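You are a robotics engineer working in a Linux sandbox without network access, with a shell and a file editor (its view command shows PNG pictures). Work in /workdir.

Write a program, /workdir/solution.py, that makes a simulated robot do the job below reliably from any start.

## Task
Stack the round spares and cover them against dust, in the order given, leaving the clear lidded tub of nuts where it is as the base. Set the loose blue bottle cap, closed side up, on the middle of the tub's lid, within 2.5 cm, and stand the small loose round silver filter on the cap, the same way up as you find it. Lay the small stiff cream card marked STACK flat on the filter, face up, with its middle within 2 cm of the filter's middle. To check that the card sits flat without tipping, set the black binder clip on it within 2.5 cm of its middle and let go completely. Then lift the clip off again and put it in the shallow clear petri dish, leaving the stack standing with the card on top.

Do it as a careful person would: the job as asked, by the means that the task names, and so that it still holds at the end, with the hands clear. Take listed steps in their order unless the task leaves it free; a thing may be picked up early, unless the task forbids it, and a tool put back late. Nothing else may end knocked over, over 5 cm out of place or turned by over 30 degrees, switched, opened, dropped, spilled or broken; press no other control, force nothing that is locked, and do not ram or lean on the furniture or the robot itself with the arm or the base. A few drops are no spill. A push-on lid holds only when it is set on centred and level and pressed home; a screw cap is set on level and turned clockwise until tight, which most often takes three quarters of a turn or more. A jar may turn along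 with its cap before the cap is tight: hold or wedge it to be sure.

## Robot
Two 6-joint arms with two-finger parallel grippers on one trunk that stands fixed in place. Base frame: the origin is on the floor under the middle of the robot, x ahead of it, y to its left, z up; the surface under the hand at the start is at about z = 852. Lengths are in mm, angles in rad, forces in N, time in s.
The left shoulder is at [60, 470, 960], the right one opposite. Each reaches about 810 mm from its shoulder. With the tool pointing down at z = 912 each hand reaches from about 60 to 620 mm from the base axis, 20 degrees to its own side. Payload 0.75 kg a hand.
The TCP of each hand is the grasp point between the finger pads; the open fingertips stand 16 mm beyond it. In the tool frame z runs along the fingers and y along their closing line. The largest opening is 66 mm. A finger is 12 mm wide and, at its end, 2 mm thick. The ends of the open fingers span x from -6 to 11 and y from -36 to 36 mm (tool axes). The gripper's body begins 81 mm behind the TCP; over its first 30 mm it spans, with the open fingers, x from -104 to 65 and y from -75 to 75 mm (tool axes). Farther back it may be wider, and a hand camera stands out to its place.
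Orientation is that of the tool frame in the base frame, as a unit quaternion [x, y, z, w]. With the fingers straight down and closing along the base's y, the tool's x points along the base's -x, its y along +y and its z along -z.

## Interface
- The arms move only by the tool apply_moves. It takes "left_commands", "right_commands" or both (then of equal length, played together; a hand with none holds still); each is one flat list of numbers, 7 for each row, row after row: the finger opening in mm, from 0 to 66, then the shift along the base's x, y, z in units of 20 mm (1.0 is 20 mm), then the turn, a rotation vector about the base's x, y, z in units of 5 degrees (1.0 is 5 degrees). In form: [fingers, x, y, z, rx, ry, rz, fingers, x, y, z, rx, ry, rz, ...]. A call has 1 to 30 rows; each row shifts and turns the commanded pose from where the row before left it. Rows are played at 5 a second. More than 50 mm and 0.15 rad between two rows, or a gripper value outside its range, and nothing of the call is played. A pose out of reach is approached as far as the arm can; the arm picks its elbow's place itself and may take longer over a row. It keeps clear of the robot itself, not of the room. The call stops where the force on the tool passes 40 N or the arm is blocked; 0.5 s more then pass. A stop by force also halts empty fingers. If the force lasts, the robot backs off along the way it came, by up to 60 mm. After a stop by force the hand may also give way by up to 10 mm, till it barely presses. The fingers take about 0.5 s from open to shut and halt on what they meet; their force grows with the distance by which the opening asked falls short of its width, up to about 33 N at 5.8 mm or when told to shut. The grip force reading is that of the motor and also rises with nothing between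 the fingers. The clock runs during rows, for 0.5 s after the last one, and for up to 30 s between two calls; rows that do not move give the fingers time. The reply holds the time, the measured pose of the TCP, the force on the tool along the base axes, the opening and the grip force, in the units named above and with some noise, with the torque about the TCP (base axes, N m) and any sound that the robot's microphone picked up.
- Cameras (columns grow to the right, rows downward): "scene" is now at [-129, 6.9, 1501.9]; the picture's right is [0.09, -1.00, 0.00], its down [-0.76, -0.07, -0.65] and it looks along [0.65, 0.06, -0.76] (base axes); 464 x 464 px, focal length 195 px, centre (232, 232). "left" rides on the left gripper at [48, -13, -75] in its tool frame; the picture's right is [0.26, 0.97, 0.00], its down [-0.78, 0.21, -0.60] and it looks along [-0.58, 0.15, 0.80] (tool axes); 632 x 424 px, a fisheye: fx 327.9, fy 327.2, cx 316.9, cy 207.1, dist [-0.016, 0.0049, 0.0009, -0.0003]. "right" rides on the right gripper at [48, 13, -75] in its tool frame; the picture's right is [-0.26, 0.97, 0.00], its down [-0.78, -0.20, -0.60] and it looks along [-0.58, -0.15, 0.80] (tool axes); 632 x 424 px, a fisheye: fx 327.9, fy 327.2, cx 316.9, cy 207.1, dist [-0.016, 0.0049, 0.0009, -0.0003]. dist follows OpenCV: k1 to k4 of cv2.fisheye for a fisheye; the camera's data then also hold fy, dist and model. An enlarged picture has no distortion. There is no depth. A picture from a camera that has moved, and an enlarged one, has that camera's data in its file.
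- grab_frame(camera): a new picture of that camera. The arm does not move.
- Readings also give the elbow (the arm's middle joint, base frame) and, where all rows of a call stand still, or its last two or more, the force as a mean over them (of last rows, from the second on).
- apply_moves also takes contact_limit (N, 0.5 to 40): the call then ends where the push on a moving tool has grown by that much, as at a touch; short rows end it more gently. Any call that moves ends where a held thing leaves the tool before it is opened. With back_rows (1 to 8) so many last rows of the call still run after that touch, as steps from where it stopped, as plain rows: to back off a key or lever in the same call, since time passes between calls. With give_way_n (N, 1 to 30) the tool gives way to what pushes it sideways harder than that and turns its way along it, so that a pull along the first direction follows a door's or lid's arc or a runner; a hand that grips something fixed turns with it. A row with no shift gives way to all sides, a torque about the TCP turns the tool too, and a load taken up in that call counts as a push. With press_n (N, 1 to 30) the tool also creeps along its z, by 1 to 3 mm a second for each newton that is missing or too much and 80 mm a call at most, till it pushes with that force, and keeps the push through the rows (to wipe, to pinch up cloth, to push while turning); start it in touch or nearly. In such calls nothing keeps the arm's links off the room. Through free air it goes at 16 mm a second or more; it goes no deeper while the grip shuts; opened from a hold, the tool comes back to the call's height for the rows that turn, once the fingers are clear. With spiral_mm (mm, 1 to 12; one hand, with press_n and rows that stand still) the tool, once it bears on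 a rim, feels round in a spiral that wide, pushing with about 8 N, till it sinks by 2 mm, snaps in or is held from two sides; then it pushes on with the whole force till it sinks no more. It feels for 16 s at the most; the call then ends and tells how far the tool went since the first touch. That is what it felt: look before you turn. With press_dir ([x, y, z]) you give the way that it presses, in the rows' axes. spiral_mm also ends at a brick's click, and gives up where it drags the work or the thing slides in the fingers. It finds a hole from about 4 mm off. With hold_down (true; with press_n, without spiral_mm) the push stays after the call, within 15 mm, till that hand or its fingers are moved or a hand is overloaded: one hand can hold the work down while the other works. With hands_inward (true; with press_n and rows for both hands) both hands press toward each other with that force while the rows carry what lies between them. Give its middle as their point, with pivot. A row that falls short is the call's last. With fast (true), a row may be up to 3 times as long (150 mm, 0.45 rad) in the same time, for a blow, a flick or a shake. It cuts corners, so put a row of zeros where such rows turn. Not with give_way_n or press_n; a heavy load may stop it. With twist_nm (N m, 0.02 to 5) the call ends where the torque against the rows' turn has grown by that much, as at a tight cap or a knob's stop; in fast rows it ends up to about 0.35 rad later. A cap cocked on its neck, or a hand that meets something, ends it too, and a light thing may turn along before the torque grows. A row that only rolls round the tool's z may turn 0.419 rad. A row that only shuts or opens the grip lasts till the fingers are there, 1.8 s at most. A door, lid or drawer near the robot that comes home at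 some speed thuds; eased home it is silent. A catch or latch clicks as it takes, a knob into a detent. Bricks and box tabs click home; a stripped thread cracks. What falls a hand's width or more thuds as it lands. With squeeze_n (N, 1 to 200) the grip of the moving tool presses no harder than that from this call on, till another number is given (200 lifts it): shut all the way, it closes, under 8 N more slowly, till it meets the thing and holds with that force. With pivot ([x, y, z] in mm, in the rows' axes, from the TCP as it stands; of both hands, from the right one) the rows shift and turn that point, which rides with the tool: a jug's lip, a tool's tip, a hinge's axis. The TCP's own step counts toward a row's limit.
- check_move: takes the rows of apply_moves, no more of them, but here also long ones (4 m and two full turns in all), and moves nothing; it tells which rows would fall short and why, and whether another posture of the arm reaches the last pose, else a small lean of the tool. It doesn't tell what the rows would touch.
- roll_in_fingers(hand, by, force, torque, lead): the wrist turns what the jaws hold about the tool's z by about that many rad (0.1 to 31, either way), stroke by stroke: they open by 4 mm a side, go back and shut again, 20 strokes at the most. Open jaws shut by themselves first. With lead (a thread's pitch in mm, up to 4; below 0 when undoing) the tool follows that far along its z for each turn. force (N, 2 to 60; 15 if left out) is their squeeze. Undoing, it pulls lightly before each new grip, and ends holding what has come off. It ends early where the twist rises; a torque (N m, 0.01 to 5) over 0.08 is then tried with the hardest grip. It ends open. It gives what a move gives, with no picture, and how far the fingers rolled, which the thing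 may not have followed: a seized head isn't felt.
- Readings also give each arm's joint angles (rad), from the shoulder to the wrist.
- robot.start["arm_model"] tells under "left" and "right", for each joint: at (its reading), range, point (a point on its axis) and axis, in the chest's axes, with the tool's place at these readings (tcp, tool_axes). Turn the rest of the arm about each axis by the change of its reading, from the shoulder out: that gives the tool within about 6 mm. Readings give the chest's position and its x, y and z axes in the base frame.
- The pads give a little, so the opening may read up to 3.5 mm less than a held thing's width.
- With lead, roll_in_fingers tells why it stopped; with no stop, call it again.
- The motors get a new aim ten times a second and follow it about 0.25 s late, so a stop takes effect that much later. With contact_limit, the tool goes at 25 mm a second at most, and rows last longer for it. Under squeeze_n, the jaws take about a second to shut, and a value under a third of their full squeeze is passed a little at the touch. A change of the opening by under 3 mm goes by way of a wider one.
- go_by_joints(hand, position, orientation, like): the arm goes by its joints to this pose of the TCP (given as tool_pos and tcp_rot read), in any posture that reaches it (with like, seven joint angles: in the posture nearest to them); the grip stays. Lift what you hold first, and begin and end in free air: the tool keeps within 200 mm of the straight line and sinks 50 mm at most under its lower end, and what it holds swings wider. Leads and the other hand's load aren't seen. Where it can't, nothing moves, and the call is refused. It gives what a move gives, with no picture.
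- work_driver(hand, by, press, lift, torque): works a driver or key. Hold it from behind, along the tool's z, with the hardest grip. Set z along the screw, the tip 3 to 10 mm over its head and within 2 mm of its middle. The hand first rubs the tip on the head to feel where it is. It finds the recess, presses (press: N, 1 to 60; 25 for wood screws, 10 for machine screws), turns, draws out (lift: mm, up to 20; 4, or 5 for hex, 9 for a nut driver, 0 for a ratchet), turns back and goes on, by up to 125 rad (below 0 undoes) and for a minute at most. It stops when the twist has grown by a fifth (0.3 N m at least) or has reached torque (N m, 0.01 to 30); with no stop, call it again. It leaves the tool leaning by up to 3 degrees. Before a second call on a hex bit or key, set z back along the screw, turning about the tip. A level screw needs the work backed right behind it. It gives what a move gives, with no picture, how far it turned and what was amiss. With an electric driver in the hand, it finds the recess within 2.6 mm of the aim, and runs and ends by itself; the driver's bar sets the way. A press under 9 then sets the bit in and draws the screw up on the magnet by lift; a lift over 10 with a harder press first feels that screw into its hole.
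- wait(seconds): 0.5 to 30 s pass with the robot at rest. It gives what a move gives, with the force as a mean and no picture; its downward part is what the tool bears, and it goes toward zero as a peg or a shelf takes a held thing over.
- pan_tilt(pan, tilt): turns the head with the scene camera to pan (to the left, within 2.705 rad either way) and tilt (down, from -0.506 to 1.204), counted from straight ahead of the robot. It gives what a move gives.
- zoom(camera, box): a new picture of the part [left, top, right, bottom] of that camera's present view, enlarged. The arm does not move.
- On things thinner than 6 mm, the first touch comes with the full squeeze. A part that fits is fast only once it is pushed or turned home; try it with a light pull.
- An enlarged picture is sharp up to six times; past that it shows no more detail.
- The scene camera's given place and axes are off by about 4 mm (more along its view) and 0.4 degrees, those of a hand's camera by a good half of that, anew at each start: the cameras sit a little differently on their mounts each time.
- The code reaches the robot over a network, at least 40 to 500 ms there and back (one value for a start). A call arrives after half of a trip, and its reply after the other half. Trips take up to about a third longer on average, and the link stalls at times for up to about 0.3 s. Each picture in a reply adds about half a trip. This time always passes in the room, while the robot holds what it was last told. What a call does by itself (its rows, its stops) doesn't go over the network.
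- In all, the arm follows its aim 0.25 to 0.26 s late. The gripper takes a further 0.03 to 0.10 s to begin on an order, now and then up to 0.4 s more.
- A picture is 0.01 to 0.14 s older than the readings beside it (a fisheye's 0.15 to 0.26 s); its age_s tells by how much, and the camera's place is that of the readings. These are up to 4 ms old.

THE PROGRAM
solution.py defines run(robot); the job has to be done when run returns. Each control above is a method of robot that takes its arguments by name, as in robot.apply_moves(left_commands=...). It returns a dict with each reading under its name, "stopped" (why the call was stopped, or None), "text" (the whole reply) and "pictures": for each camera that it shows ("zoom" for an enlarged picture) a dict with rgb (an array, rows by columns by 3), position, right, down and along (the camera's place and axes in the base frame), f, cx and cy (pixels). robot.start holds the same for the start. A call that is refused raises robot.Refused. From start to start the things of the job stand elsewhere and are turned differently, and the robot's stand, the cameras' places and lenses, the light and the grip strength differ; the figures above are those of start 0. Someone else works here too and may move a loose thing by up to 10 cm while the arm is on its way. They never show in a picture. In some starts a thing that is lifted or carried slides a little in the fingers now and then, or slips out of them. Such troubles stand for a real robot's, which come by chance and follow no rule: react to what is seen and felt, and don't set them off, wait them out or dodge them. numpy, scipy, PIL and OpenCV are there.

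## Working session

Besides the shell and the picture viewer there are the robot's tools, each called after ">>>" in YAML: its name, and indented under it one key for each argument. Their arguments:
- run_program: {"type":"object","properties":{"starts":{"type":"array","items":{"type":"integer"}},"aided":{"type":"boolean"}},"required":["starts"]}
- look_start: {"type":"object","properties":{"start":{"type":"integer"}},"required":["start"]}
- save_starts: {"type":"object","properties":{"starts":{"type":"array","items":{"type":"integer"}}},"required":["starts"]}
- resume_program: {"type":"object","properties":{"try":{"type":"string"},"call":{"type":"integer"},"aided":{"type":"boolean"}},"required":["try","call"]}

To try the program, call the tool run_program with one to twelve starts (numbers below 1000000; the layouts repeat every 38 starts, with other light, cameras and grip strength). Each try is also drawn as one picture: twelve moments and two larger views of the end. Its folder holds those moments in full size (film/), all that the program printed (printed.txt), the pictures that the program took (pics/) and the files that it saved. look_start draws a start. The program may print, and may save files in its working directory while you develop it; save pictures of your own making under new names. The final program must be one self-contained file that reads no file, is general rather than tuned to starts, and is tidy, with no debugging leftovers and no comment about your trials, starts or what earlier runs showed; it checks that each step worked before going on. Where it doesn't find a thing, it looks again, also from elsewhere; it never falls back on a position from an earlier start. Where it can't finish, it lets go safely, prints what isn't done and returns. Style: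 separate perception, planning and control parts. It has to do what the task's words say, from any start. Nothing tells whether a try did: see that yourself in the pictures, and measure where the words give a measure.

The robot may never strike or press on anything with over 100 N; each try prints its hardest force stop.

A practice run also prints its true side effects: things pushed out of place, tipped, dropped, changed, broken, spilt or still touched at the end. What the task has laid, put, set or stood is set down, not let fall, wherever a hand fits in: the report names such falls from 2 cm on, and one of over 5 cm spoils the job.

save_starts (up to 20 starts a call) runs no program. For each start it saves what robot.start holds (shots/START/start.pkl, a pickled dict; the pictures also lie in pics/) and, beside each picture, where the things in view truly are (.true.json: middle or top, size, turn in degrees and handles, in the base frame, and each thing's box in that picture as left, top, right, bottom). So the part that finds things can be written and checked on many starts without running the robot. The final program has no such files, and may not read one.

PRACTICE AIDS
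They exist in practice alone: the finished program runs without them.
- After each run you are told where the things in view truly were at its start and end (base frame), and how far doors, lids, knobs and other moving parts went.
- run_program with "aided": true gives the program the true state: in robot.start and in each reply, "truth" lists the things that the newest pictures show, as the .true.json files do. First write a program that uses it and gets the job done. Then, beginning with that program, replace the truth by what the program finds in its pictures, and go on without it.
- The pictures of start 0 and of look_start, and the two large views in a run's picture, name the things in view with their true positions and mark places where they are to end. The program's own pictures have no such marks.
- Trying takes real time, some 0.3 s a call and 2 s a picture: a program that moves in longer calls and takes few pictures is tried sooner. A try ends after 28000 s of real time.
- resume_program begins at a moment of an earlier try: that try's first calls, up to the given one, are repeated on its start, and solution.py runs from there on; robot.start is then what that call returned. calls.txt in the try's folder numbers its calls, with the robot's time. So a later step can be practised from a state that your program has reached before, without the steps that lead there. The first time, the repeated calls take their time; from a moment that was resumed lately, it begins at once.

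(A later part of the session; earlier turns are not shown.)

```bash
cd /workdir && cat src/60_control* src/70_scout*
```

```text
# ======================================================================================
# Control
# ======================================================================================

LIGHT_JOINTS = np.array([True, False, False, True, True, True])


def friction_band(model, joints):
    """Middle and half width of the range by which each joint's aim can lead it while it rests."""
    elbow, wrist, tool = model.chain(joints)
    outward = unit(np.r_[(wrist - model.shoulder)[:2], 0.0])
    levers = (np.array([elbow, wrist, tool.at]) - model.shoulder) @ outward / 1000.0
    load = levers @ [11.0, 13.0, 4.6]
    middle = [0.0, -0.0023 * load, -0.006, 0.0, 0.0, 0.0]
    half = [0.002, 0.010 + 0.0008 * abs(load), 0.008, 0.003, 0.004, 0.003]
    return np.array(middle), np.array(half)


class Link:
    """The robot, its latest readings and its cameras."""

    def __init__(self, robot):
        self.robot = robot
        self.readings = robot.start
        self.calibration = Calibration({
            side: self._tool(side).inverse() @ self._pose(robot.start["pictures"][side]) for side in SIDES})
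        self._wide = {name: self._view(name, picture) for name, picture in robot.start["pictures"].items()}

    def call(self, control, **arguments):
        try:
            reply = getattr(self.robot, control)(**arguments)
        except self.robot.Refused as refusal:
            raise Trouble(f"{control} was refused: {refusal}") from refusal
        if "left_tool_pos" in reply:
            self.readings = reply
        return reply

    def motors(self, side, tool=None):
        coarse = np.delete(self.readings[f"{side}_joint angles"], 2)
        return NOMINAL[side].sharpened(coarse, tool or self._tool(side))

    def joints(self, side):
        return self.motors(side) + self.calibration.offsets(side)

    def width(self, side):
        return self.readings[f"{side}_grip_width"]

    def picture(self, camera):
        """A full picture, placed by the readings alone."""
        picture = self.call("grab_frame", camera=camera)["pictures"][camera]
        self._wide[camera] = self._view(camera, picture)
        return self._wide[camera]

    def enlarged(self, camera, middle, half):
        """An enlarged square of the camera's view, placed by the readings alone."""
        size = self._wide[camera].size
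        half = min(max(half, size[0] / 12), size.min() / 2)
        middle = np.clip(middle, half, size - half)
        box = [float(edge) for edge in np.r_[middle - half, middle + half]]
        return self._view(camera, self.call("zoom", camera=camera, box=box)["pictures"]["zoom"])

    def outlook(self, camera):
        """What the camera covers now, without taking a picture."""
        motors = None if camera == "scene" else self.motors(camera)
        return self.calibration.corrected(replace(self._wide[camera], motors=motors))

    def close_up(self, camera, points):
        """A calibrated, enlarged picture that holds these points."""
        pixels = self.outlook(camera).project(points)
        low, high = pixels.min(0), pixels.max(0)
        view = self.calibration.corrected(self.enlarged(camera, (low + high) / 2, (high - low).max() / 2))
        if camera != "scene":
            return view
        arms = [arm_parts(self.calibration.kinematics(side), self.joints(side), self.width(side)) for side in SIDES]
        return view.behind(sum(arms, []), 0.006)

    def _tool(self, side):
        return Pose(np.array(self.readings[f"{side}_tool_pos"]),
                    Rotation.from_quat(self.readings[f"{side}_tcp_rot"]).as_matrix())

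    @staticmethod
    def _pose(picture):
        axes = np.array([picture["right"], picture["down"], picture["along"]]).T
        return Pose(np.array(picture["position"]), Rotation.from_matrix(axes).as_matrix())

    def _view(self, camera, picture):
        view = View(camera, picture["rgb"], self._pose(picture),
                    np.array([picture["f"], picture.get("fy", picture["f"])]),
                    np.array([picture["cx"], picture["cy"]]) - 0.5,
                    picture["dist"] if picture.get("model") == "fisheye" else None)
        if camera == "scene":
            return view
        tool = view.pose @ self.calibration.mounts[camera].inverse()
        return replace(view, motors=self.motors(camera, tool), opening=self.width(camera))


class Arm:
    """One arm.  Poses and joints are the calibrated ones; friction is made up for joint by joint."""

    def __init__(self, link, side):
        self.link, self.side = link, side
        self.opening = OPEN
        self._forget_aim()

    @property
    def model(self):
        return self.link.calibration.kinematics(self.side)

    @property
    def joints(self):
        return self.link.joints(self.side)

    @property
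    def pose(self):
        return self.model.forward(self.joints)

    @property
    def width(self):
        return self.link.width(self.side)

    def follow(self, path, pace=30.0, **options):
        """Go through these joint vectors, by about `pace` mm a row, easing in and out."""
        knots = np.array([self.joints, *path])
        poses = [self.model.forward(joints) for joints in knots]
        changes = np.array([a.change_to(b) for a, b in zip(poses, poses[1:])])
        lengths = np.maximum(norm(changes[:, :3]), 330.0 * np.abs(np.diff(knots, axis=0)).max(1))
        lengths = np.r_[0.0, np.cumsum(np.maximum(lengths, 330.0 * norm(changes[:, 3:])) + 1e-6)]
        rows = int(np.ceil(1.3 * lengths[-1] / pace))
        time = np.arange(1, rows + 1) / rows
        along = lengths[-1] * (time - 0.3 * np.sin(2 * np.pi * time) / (2 * np.pi))
        self._drive(np.array([np.interp(along, lengths, column) for column in knots.T]).T, **options)

    def straight(self, target, pace=20.0, **options):
        path = straight_path(self.model, self.joints, target)
        if path is None:
            raise Mishap(f"the {self.side} hand cannot go straight to {target.at.round()}")
        self.follow(path, pace, **options)

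    def swing(self, joints):
        """Go to a posture through free air, also where the wrist has to flip."""
        aim = joints - self.link.calibration.offsets(self.side)
        pose = NOMINAL[self.side].forward(aim)
        reply = self.link.call("go_by_joints", hand=self.side, position=pose.at.tolist(),
                               orientation=Rotation.from_matrix(pose.axes).as_quat().tolist(),
                               like=np.insert(aim, 2, 0.0).tolist())
        self._check(reply)
        middle, half = friction_band(self.model, joints)
        self._aim = aim
        self._lead = np.clip((joints - self.joints - middle) / half, -1.0, 1.0)

    def settle(self, target, point=(0.0, 0.0, 0.0), tolerance=1.5, lean=0.035, tries=7):
        """Bring a point of the hand to where `target` has it; the wrist does the fine work."""
        for _ in range(tries):
            miss = self._miss(self.pose, target, point)
            if norm(miss[:3]) < tolerance and norm(miss[3:]) < lean:
                break
            goal = self.wrist_posture(target, point)
            miss = self._miss(self.model.forward(goal), target, point)
            if norm(miss[:3]) > 0.9 * tolerance or norm(miss[3:]) > 0.9 * lean:
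                goal = self.model.nearest_posture(target, self.joints)
            if goal is None:
                raise Mishap(f"{target.at.round()} is out of the {self.side} hand's reach")
            self.follow([goal], pace=8.0)
        return norm(self._miss(self.pose, target, point)[:3])

    def ease(self, target, point):
        """The last few millimetres, in one slow move: by the light joints alone where they can do it."""
        goal = self.wrist_posture(target, point)
        miss = self._miss(self.model.forward(goal), target, point)
        if abs(miss[2]) > 0.6 or norm(miss[3:]) > 0.06:
            self.straight(target, 3.0)
        else:
            self.follow([goal], pace=4.0)

    def touch_down(self, point, lowest):
        """Lower a point of the hand in small steps; tells if something held it up above the height `lowest`."""
        heights = [self.pose.outward(point)[2]]
        while heights[-1] > lowest:
            self.ease(raised(self.pose, -2.0), point)
            heights.append(self.pose.outward(point)[2])
            if len(heights) > 2 and heights[-3] - heights[-1] < 1.3:
                return True
        return False

    def wrist_posture(self, target, point=(0.0, 0.0, 0.0)):
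        """The joints that come nearest to `target` with shoulder and elbow left as they are."""
        joints, weight = self.joints, np.array([1.0, 1.0, 3.0, 25.0, 25.0, 25.0])
        for _ in range(3):
            pose, slope = self.model.forward(joints), self.model.jacobian(joints)
            slope[:3] += np.cross(slope[3:].T, pose.axes @ point).T
            slope = np.vstack([weight[:, None] * slope[:, LIGHT_JOINTS], 3.0 * np.eye(4)])
            miss = np.r_[weight * self._miss(pose, target, point), np.zeros(4)]
            joints[LIGHT_JOINTS] += np.linalg.lstsq(slope, miss, rcond=None)[0]
        return joints

    def fingers(self, opening, rows=1, **options):
        """Open or shut the fingers evenly over so many rows."""
        openings = np.linspace(self.opening, opening, rows + 1)[1:]
        self._play([self._aim] * (rows + 2), [*openings, opening, opening], **options)

    @staticmethod
    def _miss(pose, target, point):
        return np.r_[target.outward(point) - pose.outward(point), pose.change_to(target)[3:]]

    def _drive(self, path, **options):
        """Play one row for each joint vector, with each moving joint's aim ahead by its friction."""
        start = self.joints
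        middle, half = friction_band(self.model, start)
        bias = self._aim - start - middle - self._lead * half
        moving = np.abs(np.r_[[start], path] - start).max(0) > 0.0008
        aims, lead, last = [], self._lead, start
        for joints in path:
            lead = np.where(np.abs(joints - last) > 1e-5, np.sign(joints - last), lead) * moving
            middle, half = friction_band(self.model, joints)
            aims.append(joints + bias + middle + lead * half)
            last = joints
        aims += [aims[-1]] * 2
        self._play(aims, [self.opening] * len(aims), **options)
        self._lead = np.clip((self._aim - bias - self.joints - middle) / half, -1.0, 1.0)

    def _play(self, aims, openings, **options):
        rows, pose = [], NOMINAL[self.side].forward(self._aim)
        for aim, opening in zip(aims, openings):
            change = pose.change_to(NOMINAL[self.side].forward(aim))
            parts = int(np.ceil(max(norm(change[:3]) / 48.0, norm(change[3:]) / 0.145, 1e-9)))
            rows += [np.r_[opening, change[:3] / 20.0 / parts, np.degrees(change[3:]) / 5.0 / parts]] * parts
            pose = pose.nudged(change)
        self._aim, self.opening = aims[-1], openings[-1]
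        for batch in np.array_split(np.array(rows), int(np.ceil(len(rows) / 30))):
            self._check(self.link.call("apply_moves", **{f"{self.side}_commands": batch.ravel().tolist()},
                                       **options))

    def _check(self, reply):
        if reply["stopped"]:
            self._forget_aim()
            if "left the tool" in reply["stopped"]:
                raise Slip(self.side)
            raise Mishap(f"the {self.side} arm was stopped: {reply['stopped']}")

    def _forget_aim(self):
        self._aim, self._lead = self.link.motors(self.side), np.zeros(6)


PARKED = {"left": ((280, 380, 1220), (-22, 15, 0)), "right": ((280, -380, 1220), (22, 15, 0))}


def hand_pose(at, degrees):
    """The hand at this place, with this heading, tilt and roll."""
    return Pose(np.array(at, float), hand_axes(*np.radians(degrees)))


class Mover:
    """Both arms, what they hold, and their ways through the room."""

    def __init__(self, link, room):
        self.arms = {side: Arm(link, side) for side in SIDES}
        self.planners = {side: Planner(room, side) for side in SIDES}
        self.loads = dict.fromkeys(SIDES)
        self.exits = {}  # for a hand that is close by a thing: the opening and the pose that it has to take first

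    def unfold(self):
        """Park the arms from where they start, high over the things, which are not known yet."""
        left = self.arms["left"]
        start = left.pose
        if start.at[1] > 480.0:
            left.straight(start.shifted([-15.0, 0.0, 0.0]))
            left.straight(Pose(np.array([start.at[0] - 15.0, 560.0, min(start.at[2], 1170.0)]), start.axes), 30.0)
            left.straight(hand_pose((215, 400, 1170), (-10, 0, 0)), 30.0)
        for side, arm in self.arms.items():
            arm.swing(self.planners[side].posture(hand_pose(*PARKED[side])))

    def fly(self, side, hand):
        """The shortest way to a pose, from high up to high up."""
        arm = self.arms[side]
        arm.follow([arm.model.nearest_posture(hand, arm.joints)], 40.0)

    def travel(self, side, hand):
        """A way to a pose that keeps clear of the things."""
        arm, planner, load = self.arms[side], self.planners[side], self.loads[side]
        if side in self.exits:
            opening, outside = self.exits.pop(side)
            if arm.width < opening - 4.0:
                arm.fingers(opening)
            arm.straight(outside, 7.0)
        goal = planner.posture(hand)
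        if goal is None:
            raise Mishap(f"{hand.at.round()} is out of the {side} hand's reach")
        if np.abs(goal - arm.joints).max() < 0.06:
            return
        for stops in ([arm.joints, goal], [arm.joints, planner.posture(hand_pose(*PARKED[side])), goal]):
            legs = [planner.route(start, end, arm.width, load) for start, end in zip(stops, stops[1:])]
            if all(legs):
                return arm.follow(sum(legs, []), 32.0 if load else 44.0)
        raise Trouble(f"there is no clear way for the {side} arm")

    def park(self, side):
        self.travel(side, hand_pose(*PARKED[side]))
# ======================================================================================
# Keeping track of the things
# ======================================================================================

SURVEY_POSES = {
    "left": [((350, 270, 1090), (-35, 0, 0)), ((330, 330, 1060), (-10, 15, 45)), ((400, 180, 1070), (-65, 20, -40)),
             ((500, 300, 1080), (-25, 30, 0)), ((420, 40, 1100), (-35, 45, 60)), ((380, 60, 1090), (-80, 35, -50)),
             ((300, 200, 1060), (-50, 5, 0))],
    "right": [((320, -170, 1090), (50, 0, 0)), ((340, -80, 1070), (65, 15, 40)), ((330, -130, 1060), (25, 20, -45)),
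              ((460, -230, 1110), (25, 5, 0)), ((420, -60, 1090), (50, 35, 0)), ((330, -20, 1080), (70, 25, -60))]}
LOOKOUTS = [  # a hand, its pose, and the middle of the part of the bench that it sees from there
    ("right", ((470, -270, 1100), (15, 5, 0)), (580.0, -240.0)),
    ("right", ((430, -90, 1100), (42, 18, 0)), (540.0, 0.0)),
    ("right", ((290, -170, 1100), (40, 0, 0)), (370.0, -100.0)),
    ("left", ((500, 230, 1110), (-25, 15, 0)), (640.0, 170.0)),
    ("left", ((300, 170, 1100), (-45, 0, 0)), (380.0, 100.0)),
    ("left", ((340, 370, 1100), (-15, 0, 0)), (450.0, 340.0))]
HOLDERS = {CAP: (TUB,), FILTER: (TUB, CAP), CARD: (FILTER,), CLIP: (TUB, CARD, DISH, BOX)}
IN_HAND = {  # how far a thing may have shifted along, and turned about, the hand's axes
    CAP: (3.0, 0.7, 3.0, 0.02, 0.1, 0.02), FILTER: (3.0, 0.7, 3.0, 0.02, 0.1, 0.02),
    CARD: (4.0, 0.3, 4.0, 0.03, 0.08, 0.02), CLIP: (3.0, 0.7, 3.0, 0.02, 0.02, 0.02)}


class Scout:
    """Finds out what is where, with whichever camera can tell."""

    def __init__(self, link, room, mover):
        self.link, self.room, self.mover = link, room, mover
        self.eyes = Eyes(link)
        self.tiles = []
        self.matchers = {}  # for the things that are better known by their print than by their edges
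        self.last_seen = {}
        self.screened = set()  # the things that only a hand's camera could find
        self.doubts = []  # things, and poses in which they seemed to be but were not met

    def survey(self):
        """Map the bench, and calibrate the arms and the cameras on that map."""
        calibration = self.link.calibration
        self.link.call("pan_tilt", pan=0.0, tilt=0.75)
        wide = self.link.picture("scene")
        tiles = [self.link.enlarged("scene", wide.project(middle), 0.0) for middle in TILE_MIDDLES]
        calibration.set_map(tiles)
        for side in SIDES:
            matched = 0
            for pose in SURVEY_POSES[side]:
                self.mover.fly(side, hand_pose(*pose))
                matched += calibration.learn(self.link.picture(side), (15, 3) if matched else (40, 8, 3))
            self.mover.fly(side, hand_pose(*PARKED[side]))
        for view in list(calibration.sightings):
            calibration.learn(view, (3,))
        note('misfit', [round(calibration.misfit(side), 4) for side in SIDES], len(calibration.sightings))  # dev
        if max(map(calibration.misfit, SIDES)) > 0.01:
            raise Trouble("the cameras could not be calibrated")
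        self.tiles = [calibration.corrected(view) for view in tiles]
        toolbox = find_toolbox(calibration.corrected(wide), self.room.bench)
        if toolbox:
            self.record(*toolbox)

    def learn_print(self, shape):
        pose = self.room.places[shape]
        self.matchers[shape] = Print(self.eyes.close_up("scene", shape, pose), shape, pose).candidates

    def record(self, shape, pose):
        self.room.places[shape], self.last_seen[shape] = pose, pose.at
        self.screened.discard(shape)

    def doubt(self, shape):
        self.doubts.append((shape, self.room.places[shape]))
        self.screened.discard(shape)

    def locate(self, shape):
        """Make sure of a thing's place; if it is not where it was, search for it."""
        if shape in self.screened and shape in self.room.places:
            return
        known = self.room.places.pop(shape, None)
        if known:
            pose = self.remeasure("scene", shape, known)
            if pose:
                return self.record(shape, pose)
            support = self.room.support_of(shape, known.at)
            if support and shape is not CARD:
                self.locate(support)
        self.find(shape)

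    def find(self, shape):
        """Search for a thing wherever it could be, from one viewpoint after another."""
        self.room.places.pop(shape, None)
        best, camera, matcher = Fit(None, 0.0), None, self.matchers.get(shape, candidates)
        for views in self._viewpoints(shape):
            fits = [Fit(fit.pose, self._belief(shape, fit))
                    for places in self._surfaces(shape) for fit in search(shape, views, places, matcher)]
            note('search', shape.name, views[0].camera, [(round(float(f.quality), 2), f.pose.at.round().tolist()) for f in sorted(fits, key=lambda f: -f.quality)[:3]])  # dev
            for fit in fits:
                if fit.quality > best.quality:
                    best, camera = fit, views[0].camera
            if best.quality > CONVINCING[shape]:
                break
        if best.quality < CONVINCING[shape] * (0.7 if shape in (CLIP, DISH, BOX) else 1.0):
            raise Trouble(f"the {shape.name} cannot be found")
        self.record(shape, best.pose)
        if camera != "scene":
            self.screened.add(shape)

    def remeasure(self, camera, shape, pose):
        """The thing's pose as this camera has it, if that is near the one expected; else None."""
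        if camera == "scene":
            fit = self.eyes.measure(camera, shape, Leeway(pose, shape.standing(3.5)))
            note('scene', shape.name, fit.quality, fit.pose.at - pose.at, np.degrees(wrap(fit.pose.yaw - pose.yaw)))  # dev
            return fit.pose if self._belief(shape, fit) > 0.8 * CONVINCING[shape] else None
        play, depth = (3.5, 3.5) if self.mover.arms[camera].pose.axes[2, 2] > -0.3 else (2.5, 1.5)
        fit = self.eyes.measure(camera, shape, Leeway(pose, shape.standing(play) + np.r_[depth * UP, 0.0, 0.0, 0.0]))
        note('close', shape.name, fit.quality, fit.pose.at - pose.at, np.degrees(wrap(fit.pose.yaw - pose.yaw)))  # dev
        return fit.pose if fit.quality > PRESENT else None

    def confirm(self, camera, shape, pose):
        """The same; it is a mishap if the thing seems to be gone, unless a search has led back to this place."""
        seen, known = self.remeasure(camera, shape, pose), self.room.places[shape]
        if seen or self._doubted(shape, known) or (shape is not CLIP and self.remeasure("scene", shape, known)):
            return seen or pose
        self.doubt(shape)
        raise Mishap(f"the {shape.name} is not where it was")

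    def grip_seen(self, side, offset):
        """The hand's pose in the frame of the thing that it holds, or None if that is not seen there.

        The hand's camera sees the card edge on, so that is left to the scene camera, to which the
        hand seems `offset` short of its readings."""
        shape, grip, _ = self.mover.loads[side]
        hand = self.mover.arms[side].pose
        camera, least = side, PRESENT
        if shape is CARD:
            hand, camera, least = hand.shifted(-offset), "scene", 0.42
        pose, pivot = hand @ grip.hand.inverse(), hand @ Pose(PINCH)
        fit = self.eyes.measure(camera, shape, *(Leeway(pose, widening * np.array(IN_HAND[shape]), pivot)
                                                 for widening in (0.35, 1.0, 2.5)))
        note('held', shape.name, fit.quality, pose.change_to(fit.pose)[:3], np.degrees(pose.change_to(fit.pose)[3:] @ hand.axes), self.mover.arms[side].width)  # dev
        return fit.pose.inverse() @ hand if fit.quality > least else None

    def _doubted(self, shape, pose):
        return sum(other is shape and is_same(shape, pose, place) for other, place in self.doubts)

    def _belief(self, shape, fit):
        return fit.quality - 0.15 * self._doubted(shape, fit.pose)

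    def _surfaces(self, shape):
        """The grids of places at which the thing could stand."""
        def round_about(middle, reach):
            places = level_grid([(value - reach, value + reach) for value in middle[:2]], middle[2], shape.step)
            return places[norm(places - middle) < reach]

        if shape is BOX:
            return [round_about(np.r_[self.room.places[CARD].at[:2], self.room.bench], 120.0)]
        level = self.room.bench + (BOX.height if shape is CARD else 0.0)
        holders = HOLDERS.get(shape, ()) if shape in self.last_seen else ()
        return ([level_grid(SEARCH_AREA, level, shape.step).reshape(-1, 3)]
                + [round_about(self.room.top_of(holder), holder.radius) for holder in holders
                   if holder in self.room.places])

    def _viewpoints(self, shape):
        """Sets of pictures to search, from the handiest to those for which a hand has to move."""
        hint = self.last_seen.get(shape)
        if shape is BOX:
            hint = self.room.places[CARD].at - BOX.height / 2 * UP
        if hint is None:
            yield self.tiles
            hint = self.room.places[BOX].at + [150.0, 0.0, 0.0] if BOX in self.room.places else TILE_MIDDLES.mean(0)
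        else:
            yield [self.eyes.tile("scene", hint, min(150.0 + shape.radius, 210.0))]
            yield [self.eyes.tile("scene", middle) for middle in TILE_MIDDLES]
        for side, pose, middle in sorted(LOOKOUTS, key=lambda lookout: norm(lookout[2] - hint[:2])):
            if not self.mover.loads[side]:
                self.mover.travel(side, hand_pose(*pose))
                spots = np.r_[middle, self.room.bench] + 75.0 * spokes(4, 0.5)
                views = [self.eyes.tile(side, spot, 100.0) for spot in spots]
                self.mover.park(side)
                yield views
```

```bash
cd /workdir && cat src/80_handler* src/90_job*
```

```text
# ======================================================================================
# Handling the things
# ======================================================================================

SQUEEZE = 20.0
WIDTH = {CAP: (42.0, 52.0), FILTER: (32.0, 42.0), CARD: (-5.0, 5.0), CLIP: (22.5, 28.0)}  # as read, when held well
HOVER = {CAP: 9.0, FILTER: 9.0, CARD: 12.0, CLIP: 9.0}  # the height of the last look before it is set down
PRECISION = {CAP: 2.5, FILTER: 1.5, CARD: 1.2, CLIP: 1.2}


class Handler:
    """Takes things, sets them down and slides the card, watching how each goes."""

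    def __init__(self, room, mover, scout):
        self.room, self.mover, self.scout = room, mover, scout

    def take(self, side, shape, plan):
        arm, grip = self.mover.arms[side], plan.grip
        pose = self._reach_for(side, shape, plan) @ grip.yielding
        hand = pose.inverse() @ arm.pose
        arm.fingers(0.0, 6 if shape is CARD else 1, squeeze_n=SQUEEZE)
        note('width', arm.width)  # dev
        if not self._holds(side, shape):
            self.scout.doubt(shape)
            raise Mishap(f"the fingers did not close on the {shape.name}")
        centred = hand @ Pose(np.array([0.0, hand.inward(grip.hand.at)[1], 0.0]))
        self.mover.loads[side] = Load(shape, Grip(centred, grip.opening), pose)
        del self.room.places[shape], self.mover.exits[side]
        arm.ease(raised(arm.pose, 8.0), PINCH)
        arm.straight(backed_off(arm.pose, 20.0).shifted(20.0 * UP), 10.0)
        probe('lifted', shape)  # dev
        self._check_load(side)

    def set_down(self, side, pose, landmark=None):
        """Set the load down in this pose, as seen beside a landmark that is close to it."""
        arm, (shape, grip, _) = self.mover.arms[side], self.mover.loads[side]
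        offset, balance = np.zeros(3), balance_point(shape)
        self.mover.travel(side, place_poses(shape, pose, grip)[0])
        if landmark:
            mark = self.room.places[landmark]
            offset = self.scout.confirm(side, landmark, mark).at - mark.at
        grip = self._check_load(side, offset)
        miss = arm.settle(raised(pose.shifted(offset) @ grip.hand, HOVER[shape]), grip.hand.inward(balance),
                          PRECISION[shape])
        note('settle', miss)  # dev
        if landmark:
            offset = (self.scout.remeasure(side, landmark, mark.shifted(offset)) or mark.shifted(offset)).at - mark.at
        grip = self._check_load(side, offset)
        target = raised(pose.shifted(offset) @ grip.hand, -0.7)
        arm.ease(target, grip.hand.inward(balance))
        note('eased', arm.pose.outward(grip.hand.inward(balance)) - target.outward(grip.hand.inward(balance)))  # dev
        probe('down', shape)  # dev
        reached, opening = arm.pose @ grip.hand.inverse(), release_opening(shape, pose, grip)
        self.mover.loads[side], self.mover.exits[side] = None, (opening, place_poses(shape, reached, grip)[2])
        self.scout.record(shape, resting(shape, self.room.landing(shape, pose.outward(balance)), reached.yaw))
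        arm.fingers(opening)

    def put_back(self, side):
        self.set_down(side, self.mover.loads[side].origin)

    def lose(self, side):
        """Take note that the load is gone, and where to look for it."""
        load, self.mover.loads[side] = self.mover.loads[side], None
        if load:
            self.scout.last_seen[load.shape] = np.r_[self.mover.arms[side].pose.at[:2], self.room.bench]

    def stroke(self, side, hand, shift):
        """Touch down with the shut fingers in this pose, and slide them along, slowly enough for the box to stay."""
        arm = self.mover.arms[side]
        arm.fingers(0.0, squeeze_n=SQUEEZE)
        self.mover.travel(side, raised(hand, 30.0))
        arm.settle(raised(hand, 11.0), TIP, 2.5)
        self.mover.exits[side] = 0.0, raised(hand, 30.0)
        if not arm.touch_down(TIP, hand.outward(TIP)[2] - 8.0):
            raise Mishap("the fingers did not meet the top of the box")
        arm.ease(raised(arm.pose, -2.0), TIP)
        note('pressed', side, arm.pose.outward(TIP) - hand.outward(TIP), shift)  # dev
        arm.straight(arm.pose.shifted(shift), 1.5)
        note('dragged', arm.pose.outward(TIP) - hand.outward(TIP))  # dev
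        self.mover.exits[side] = 0.0, raised(arm.pose, 30.0)

    def _reach_for(self, side, shape, plan):
        """Bring the open fingers round a thing; gives its pose as last seen."""
        arm, grip = self.mover.arms[side], plan.grip
        camera = "scene" if shape is CARD else side
        if arm.opening != grip.opening:
            arm.fingers(grip.opening)
        self.mover.travel(side, pick_poses(shape, plan.pose, grip)[0])
        pose = self.scout.confirm(camera, shape, plan.pose)
        outside, ready, _ = pick_poses(shape, pose, grip)
        self.mover.exits[side] = grip.opening, outside
        arm.straight(ready, 14.0)
        miss = arm.settle(ready, PINCH)
        note('settle', miss)  # dev
        if camera == side:
            pose = self.scout.confirm(camera, shape, pose)
        hand = pick_poses(shape, pose, grip)[2]
        arm.ease(hand, PINCH)
        note('eased', arm.pose.outward(PINCH) - hand.outward(PINCH))  # dev
        if shape is CLIP:  # it is so low that the tips have to touch down beside it
            arm.settle(hand, PINCH, 1.5, tries=2)
            arm.ease(raised(arm.pose, -2.0), PINCH)
            note('dipped', arm.pose.outward(PINCH) - hand.outward(PINCH))  # dev
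        return pose

    def _holds(self, side, shape):
        return WIDTH[shape][0] < self.mover.arms[side].width < WIDTH[shape][1]

    def _check_load(self, side, offset=0.0):
        """Make sure that the load is still in the fingers; gives the grip as it is now."""
        load = self.mover.loads[side]
        hand = self.scout.grip_seen(side, offset)
        if self.mover.arms[side].width < WIDTH[load.shape][0] - 8.0 or (load.shape is CARD and hand is None):
            raise Slip(side)
        hand = hand or load.grip.hand
        if load.shape is CLIP:  # the tips cannot have got below the surface that it was taken from
            hand = hand.shifted(max(0.0, -0.5 - hand.outward(TIP)[2]) * UP)
        self.mover.loads[side] = load._replace(grip=load.grip._replace(hand=hand))
        return self.mover.loads[side].grip
# ======================================================================================
# The job
# ======================================================================================


class Step(NamedTuple):
    words: str
    shape: Shape
    support: Shape
    within: float  # how far from the support's middle the thing may end
    landmark: Shape  # what the hand's camera aims by
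    builds_on: int = None  # the earlier step that still has to hold


STEPS = (Step("set the cap on the tub's lid", CAP, TUB, 21.5, TUB),
         Step("stand the filter on the cap", FILTER, CAP, 8.0, CAP, 0),
         Step("lay the card on the filter", CARD, FILTER, 18.0, CAP, 1),
         Step("set the clip on the card and let go", CLIP, CARD, 20.0, CARD, 2),
         Step("put the clip in the dish", CLIP, DISH, 25.0, DISH, 2),
         Step("leave the stack standing with the card on top", CARD, FILTER, 18.0, CAP, 1))
CARRIER = "left"
ROUNDS, MISHAPS = 45, 12


class Job:
    """Works through the steps in rounds, each of which begins with a look at how things stand."""

    def __init__(self, robot):
        self.link = Link(robot)
        self.room = Room(self.link.calibration)
        self.mover = Mover(self.link, self.room)
        self.scout = Scout(self.link, self.room, self.mover)
        self.handler = Handler(self.room, self.mover, self.scout)
        self.done = 0

    def work(self):
        self.mover.unfold()
        self.scout.survey()
        for shape in (TUB, CAP, FILTER, DISH, CARD, BOX, CLIP):
            self.scout.locate(shape)
        self.scout.learn_print(CARD)
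        mishaps = 0
        for _ in range(ROUNDS):
            try:
                self._round(STEPS[self.done])
            except Mishap as mishap:
                mishaps += 1
                self._take_note(mishap)
                note('MISHAP', mishap); probe('mishap', STEPS[self.done].shape)  # dev
            if self.done == len(STEPS):
                return
            if mishaps == MISHAPS:
                break
        raise Trouble("the attempts have run out")

    def give_up(self):
        """Put down what the hands hold, and take them out of the way."""
        for side in SIDES:
            for _ in range(3):
                try:
                    self._clear(side)
                    break
                except Trouble as trouble:
                    self._take_note(trouble)

    def _take_note(self, trouble):
        print(f"Trouble: {trouble}")
        if isinstance(trouble, Slip):
            self.handler.lose(trouble.side)

    def _clear(self, side, keep=None):
        """Park a hand, after it has put back what it holds, unless that is to be kept."""
        load = self.mover.loads[side]
        if load and load.shape is not keep:
            self.handler.put_back(side)
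        self.mover.park(side)

    def _round(self, step):
        for side in SIDES:
            self._clear(side, step.shape if side == CARRIER else None)
        if not self.mover.loads[CARRIER] and self._holds(step):
            note('DONE', step.shape.name, step.support.name); probe('done', step.shape)  # dev
            self.done += 1
        elif step.builds_on is not None and not self._holds(STEPS[step.builds_on]):
            self.done = step.builds_on
        else:
            self._bring(step)

    def _holds(self, step):
        self.scout.locate(step.shape)
        return self.room.rests_on(step.shape, step.support, step.within)

    def _spot_on(self, support):
        """Where a thing's weight is to rest on this support."""
        if support is CARD:
            return self.room.top_of(FILTER) + CARD.height * UP
        top = self.room.top_of(support)
        if support is TUB:  # a far tub is used a little on its near side
            inward = (self.mover.planners[CARRIER].model.shoulder - top) * [1.0, 1.0, 0.0]
            return top + unit(inward) * np.clip(norm(inward) - 675.0, 0.0, 15.0)
        return top

    def _bring(self, step):
        shape, planner = step.shape, self.mover.planners[CARRIER]
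        if step.support in (TUB, DISH):
            self.scout.locate(step.support)
        spot = self._spot_on(step.support)
        if not self.mover.loads[CARRIER]:
            if shape is CARD and self.room.support_of(CARD) is BOX:
                self.scout.locate(BOX)
            plan = planner.transfer(shape, spot)
            note('plan', shape.name, cost_of(plan))  # dev
            if self._prepare(shape, spot, plan):
                return
            if plan is None:
                raise Trouble(f"no hand can bring the {shape.name} to the {step.support.name}")
            self.handler.take(CARRIER, shape, plan)
        plan = planner.place(shape, self.mover.loads[CARRIER].grip, spot, self.mover.arms[CARRIER].joints)
        note('place', shape.name, cost_of(plan))  # dev
        if plan is None:
            self.handler.put_back(CARRIER)
            raise Mishap(f"the {shape.name} could not be set on the {step.support.name} as it was held")
        self.handler.set_down(CARRIER, plan.pose, step.landmark)

    def _prepare(self, shape, spot, plan):
        """Make the job easier where this plan, or the clip's after it, is awkward; tells if anything was moved."""
        planner = self.mover.planners[CARRIER]
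        if shape is not CARD:
            return cost_of(plan) > DEAR and self._relay(shape, planner, spot, cost_of(plan))
        if cost_of(plan) > DEAR and self._slide_card(spot, cost_of(plan)):
            return True
        return plan is not None and self._free_clip(planner.place(CARD, plan.grip, spot).pose)

    def _free_clip(self, card):
        """Bring the clip to a better spot now, if the card would hinder that once it lies in this pose."""
        self.scout.locate(CLIP)
        later = self.room.supposing(CARD, card)
        taker = Planner(later, CARRIER)
        cost = cost_of(taker.transfer(CLIP, card.at))
        if self.room.support_of(CLIP) or cost < DEAR:
            return False
        cost = min(cost, *(cost_of(Planner(later, side).relay(CLIP, taker, card.at)) for side in SIDES))
        note('clip later', cost)  # dev
        return cost > DEAR and self._relay(CLIP, taker, card.at, cost - 1.5)

    def _relay(self, shape, taker, spot, cost):
        """Bring a thing to a bare spot, if the way over it costs less than `cost`; tells if it was moved."""
        plans = {side: planner.relay(shape, taker, spot) for side, planner in self.mover.planners.items()}
        side = min(SIDES, key=lambda side: cost_of(plans[side]))
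        note('relay', side, cost_of(plans[side]), plans[side] and plans[side].pose.at)  # dev
        if cost_of(plans[side]) >= cost:
            return False
        self.handler.take(side, shape, self.mover.planners[side].pick(shape, plans[side].grip))
        self.handler.set_down(side, plans[side].pose)
        return True

    def _slide_card(self, spot, cost):
        """The same for the card: one stroke towards a place where it juts out from the box and can be pinched."""
        card, box = self.room.places[CARD], self.room.places[BOX]
        if self.room.support_of(CARD) is not BOX:
            return False
        goals = [(cost_of(Planner(self.room.supposing(CARD, goal), CARRIER).transfer(CARD, spot))
                  + 1.0 + norm(goal.at - card.at) / 100.0, goal) for goal in jutting_poses(card, box)]
        note('slide', [(round(c, 1), (g.at - card.at).round()) for c, g in goals])  # dev
        for _, goal in sorted((pair for pair in goals if pair[0] < cost), key=lambda pair: pair[0]):
            start, end = card_stroke(card, box, goal)
            plans = {side: planner.stroke(start, end) for side, planner in self.mover.planners.items()}
            side = min(SIDES, key=lambda side: cost_of(plans[side]))
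            if plans[side]:
                self.handler.stroke(side, plans[side].pose, end - start)
                self.mover.park(side)
                self.scout.find(CARD)
                self.scout.find(BOX)
                probe('slid', CARD); note(true(self, BOX))  # dev
                return True
        return False


def run(robot):
    job = Job(robot)
    spy(job)  # dev
    try:
        job.work()
        print("The stack stands with the card on top, and the clip is in the dish.")
    except Exception as trouble:  # whatever it is, the hands must not be left holding anything
        print(f"Stopped: {trouble}")
        import traceback; note('TROUBLE', traceback.format_exc())  # dev
        job.give_up()
        for step in STEPS[job.done:]:
            print(f"Not done: {step.words}")
    finally:  # dev
        finish(job)  # dev
```

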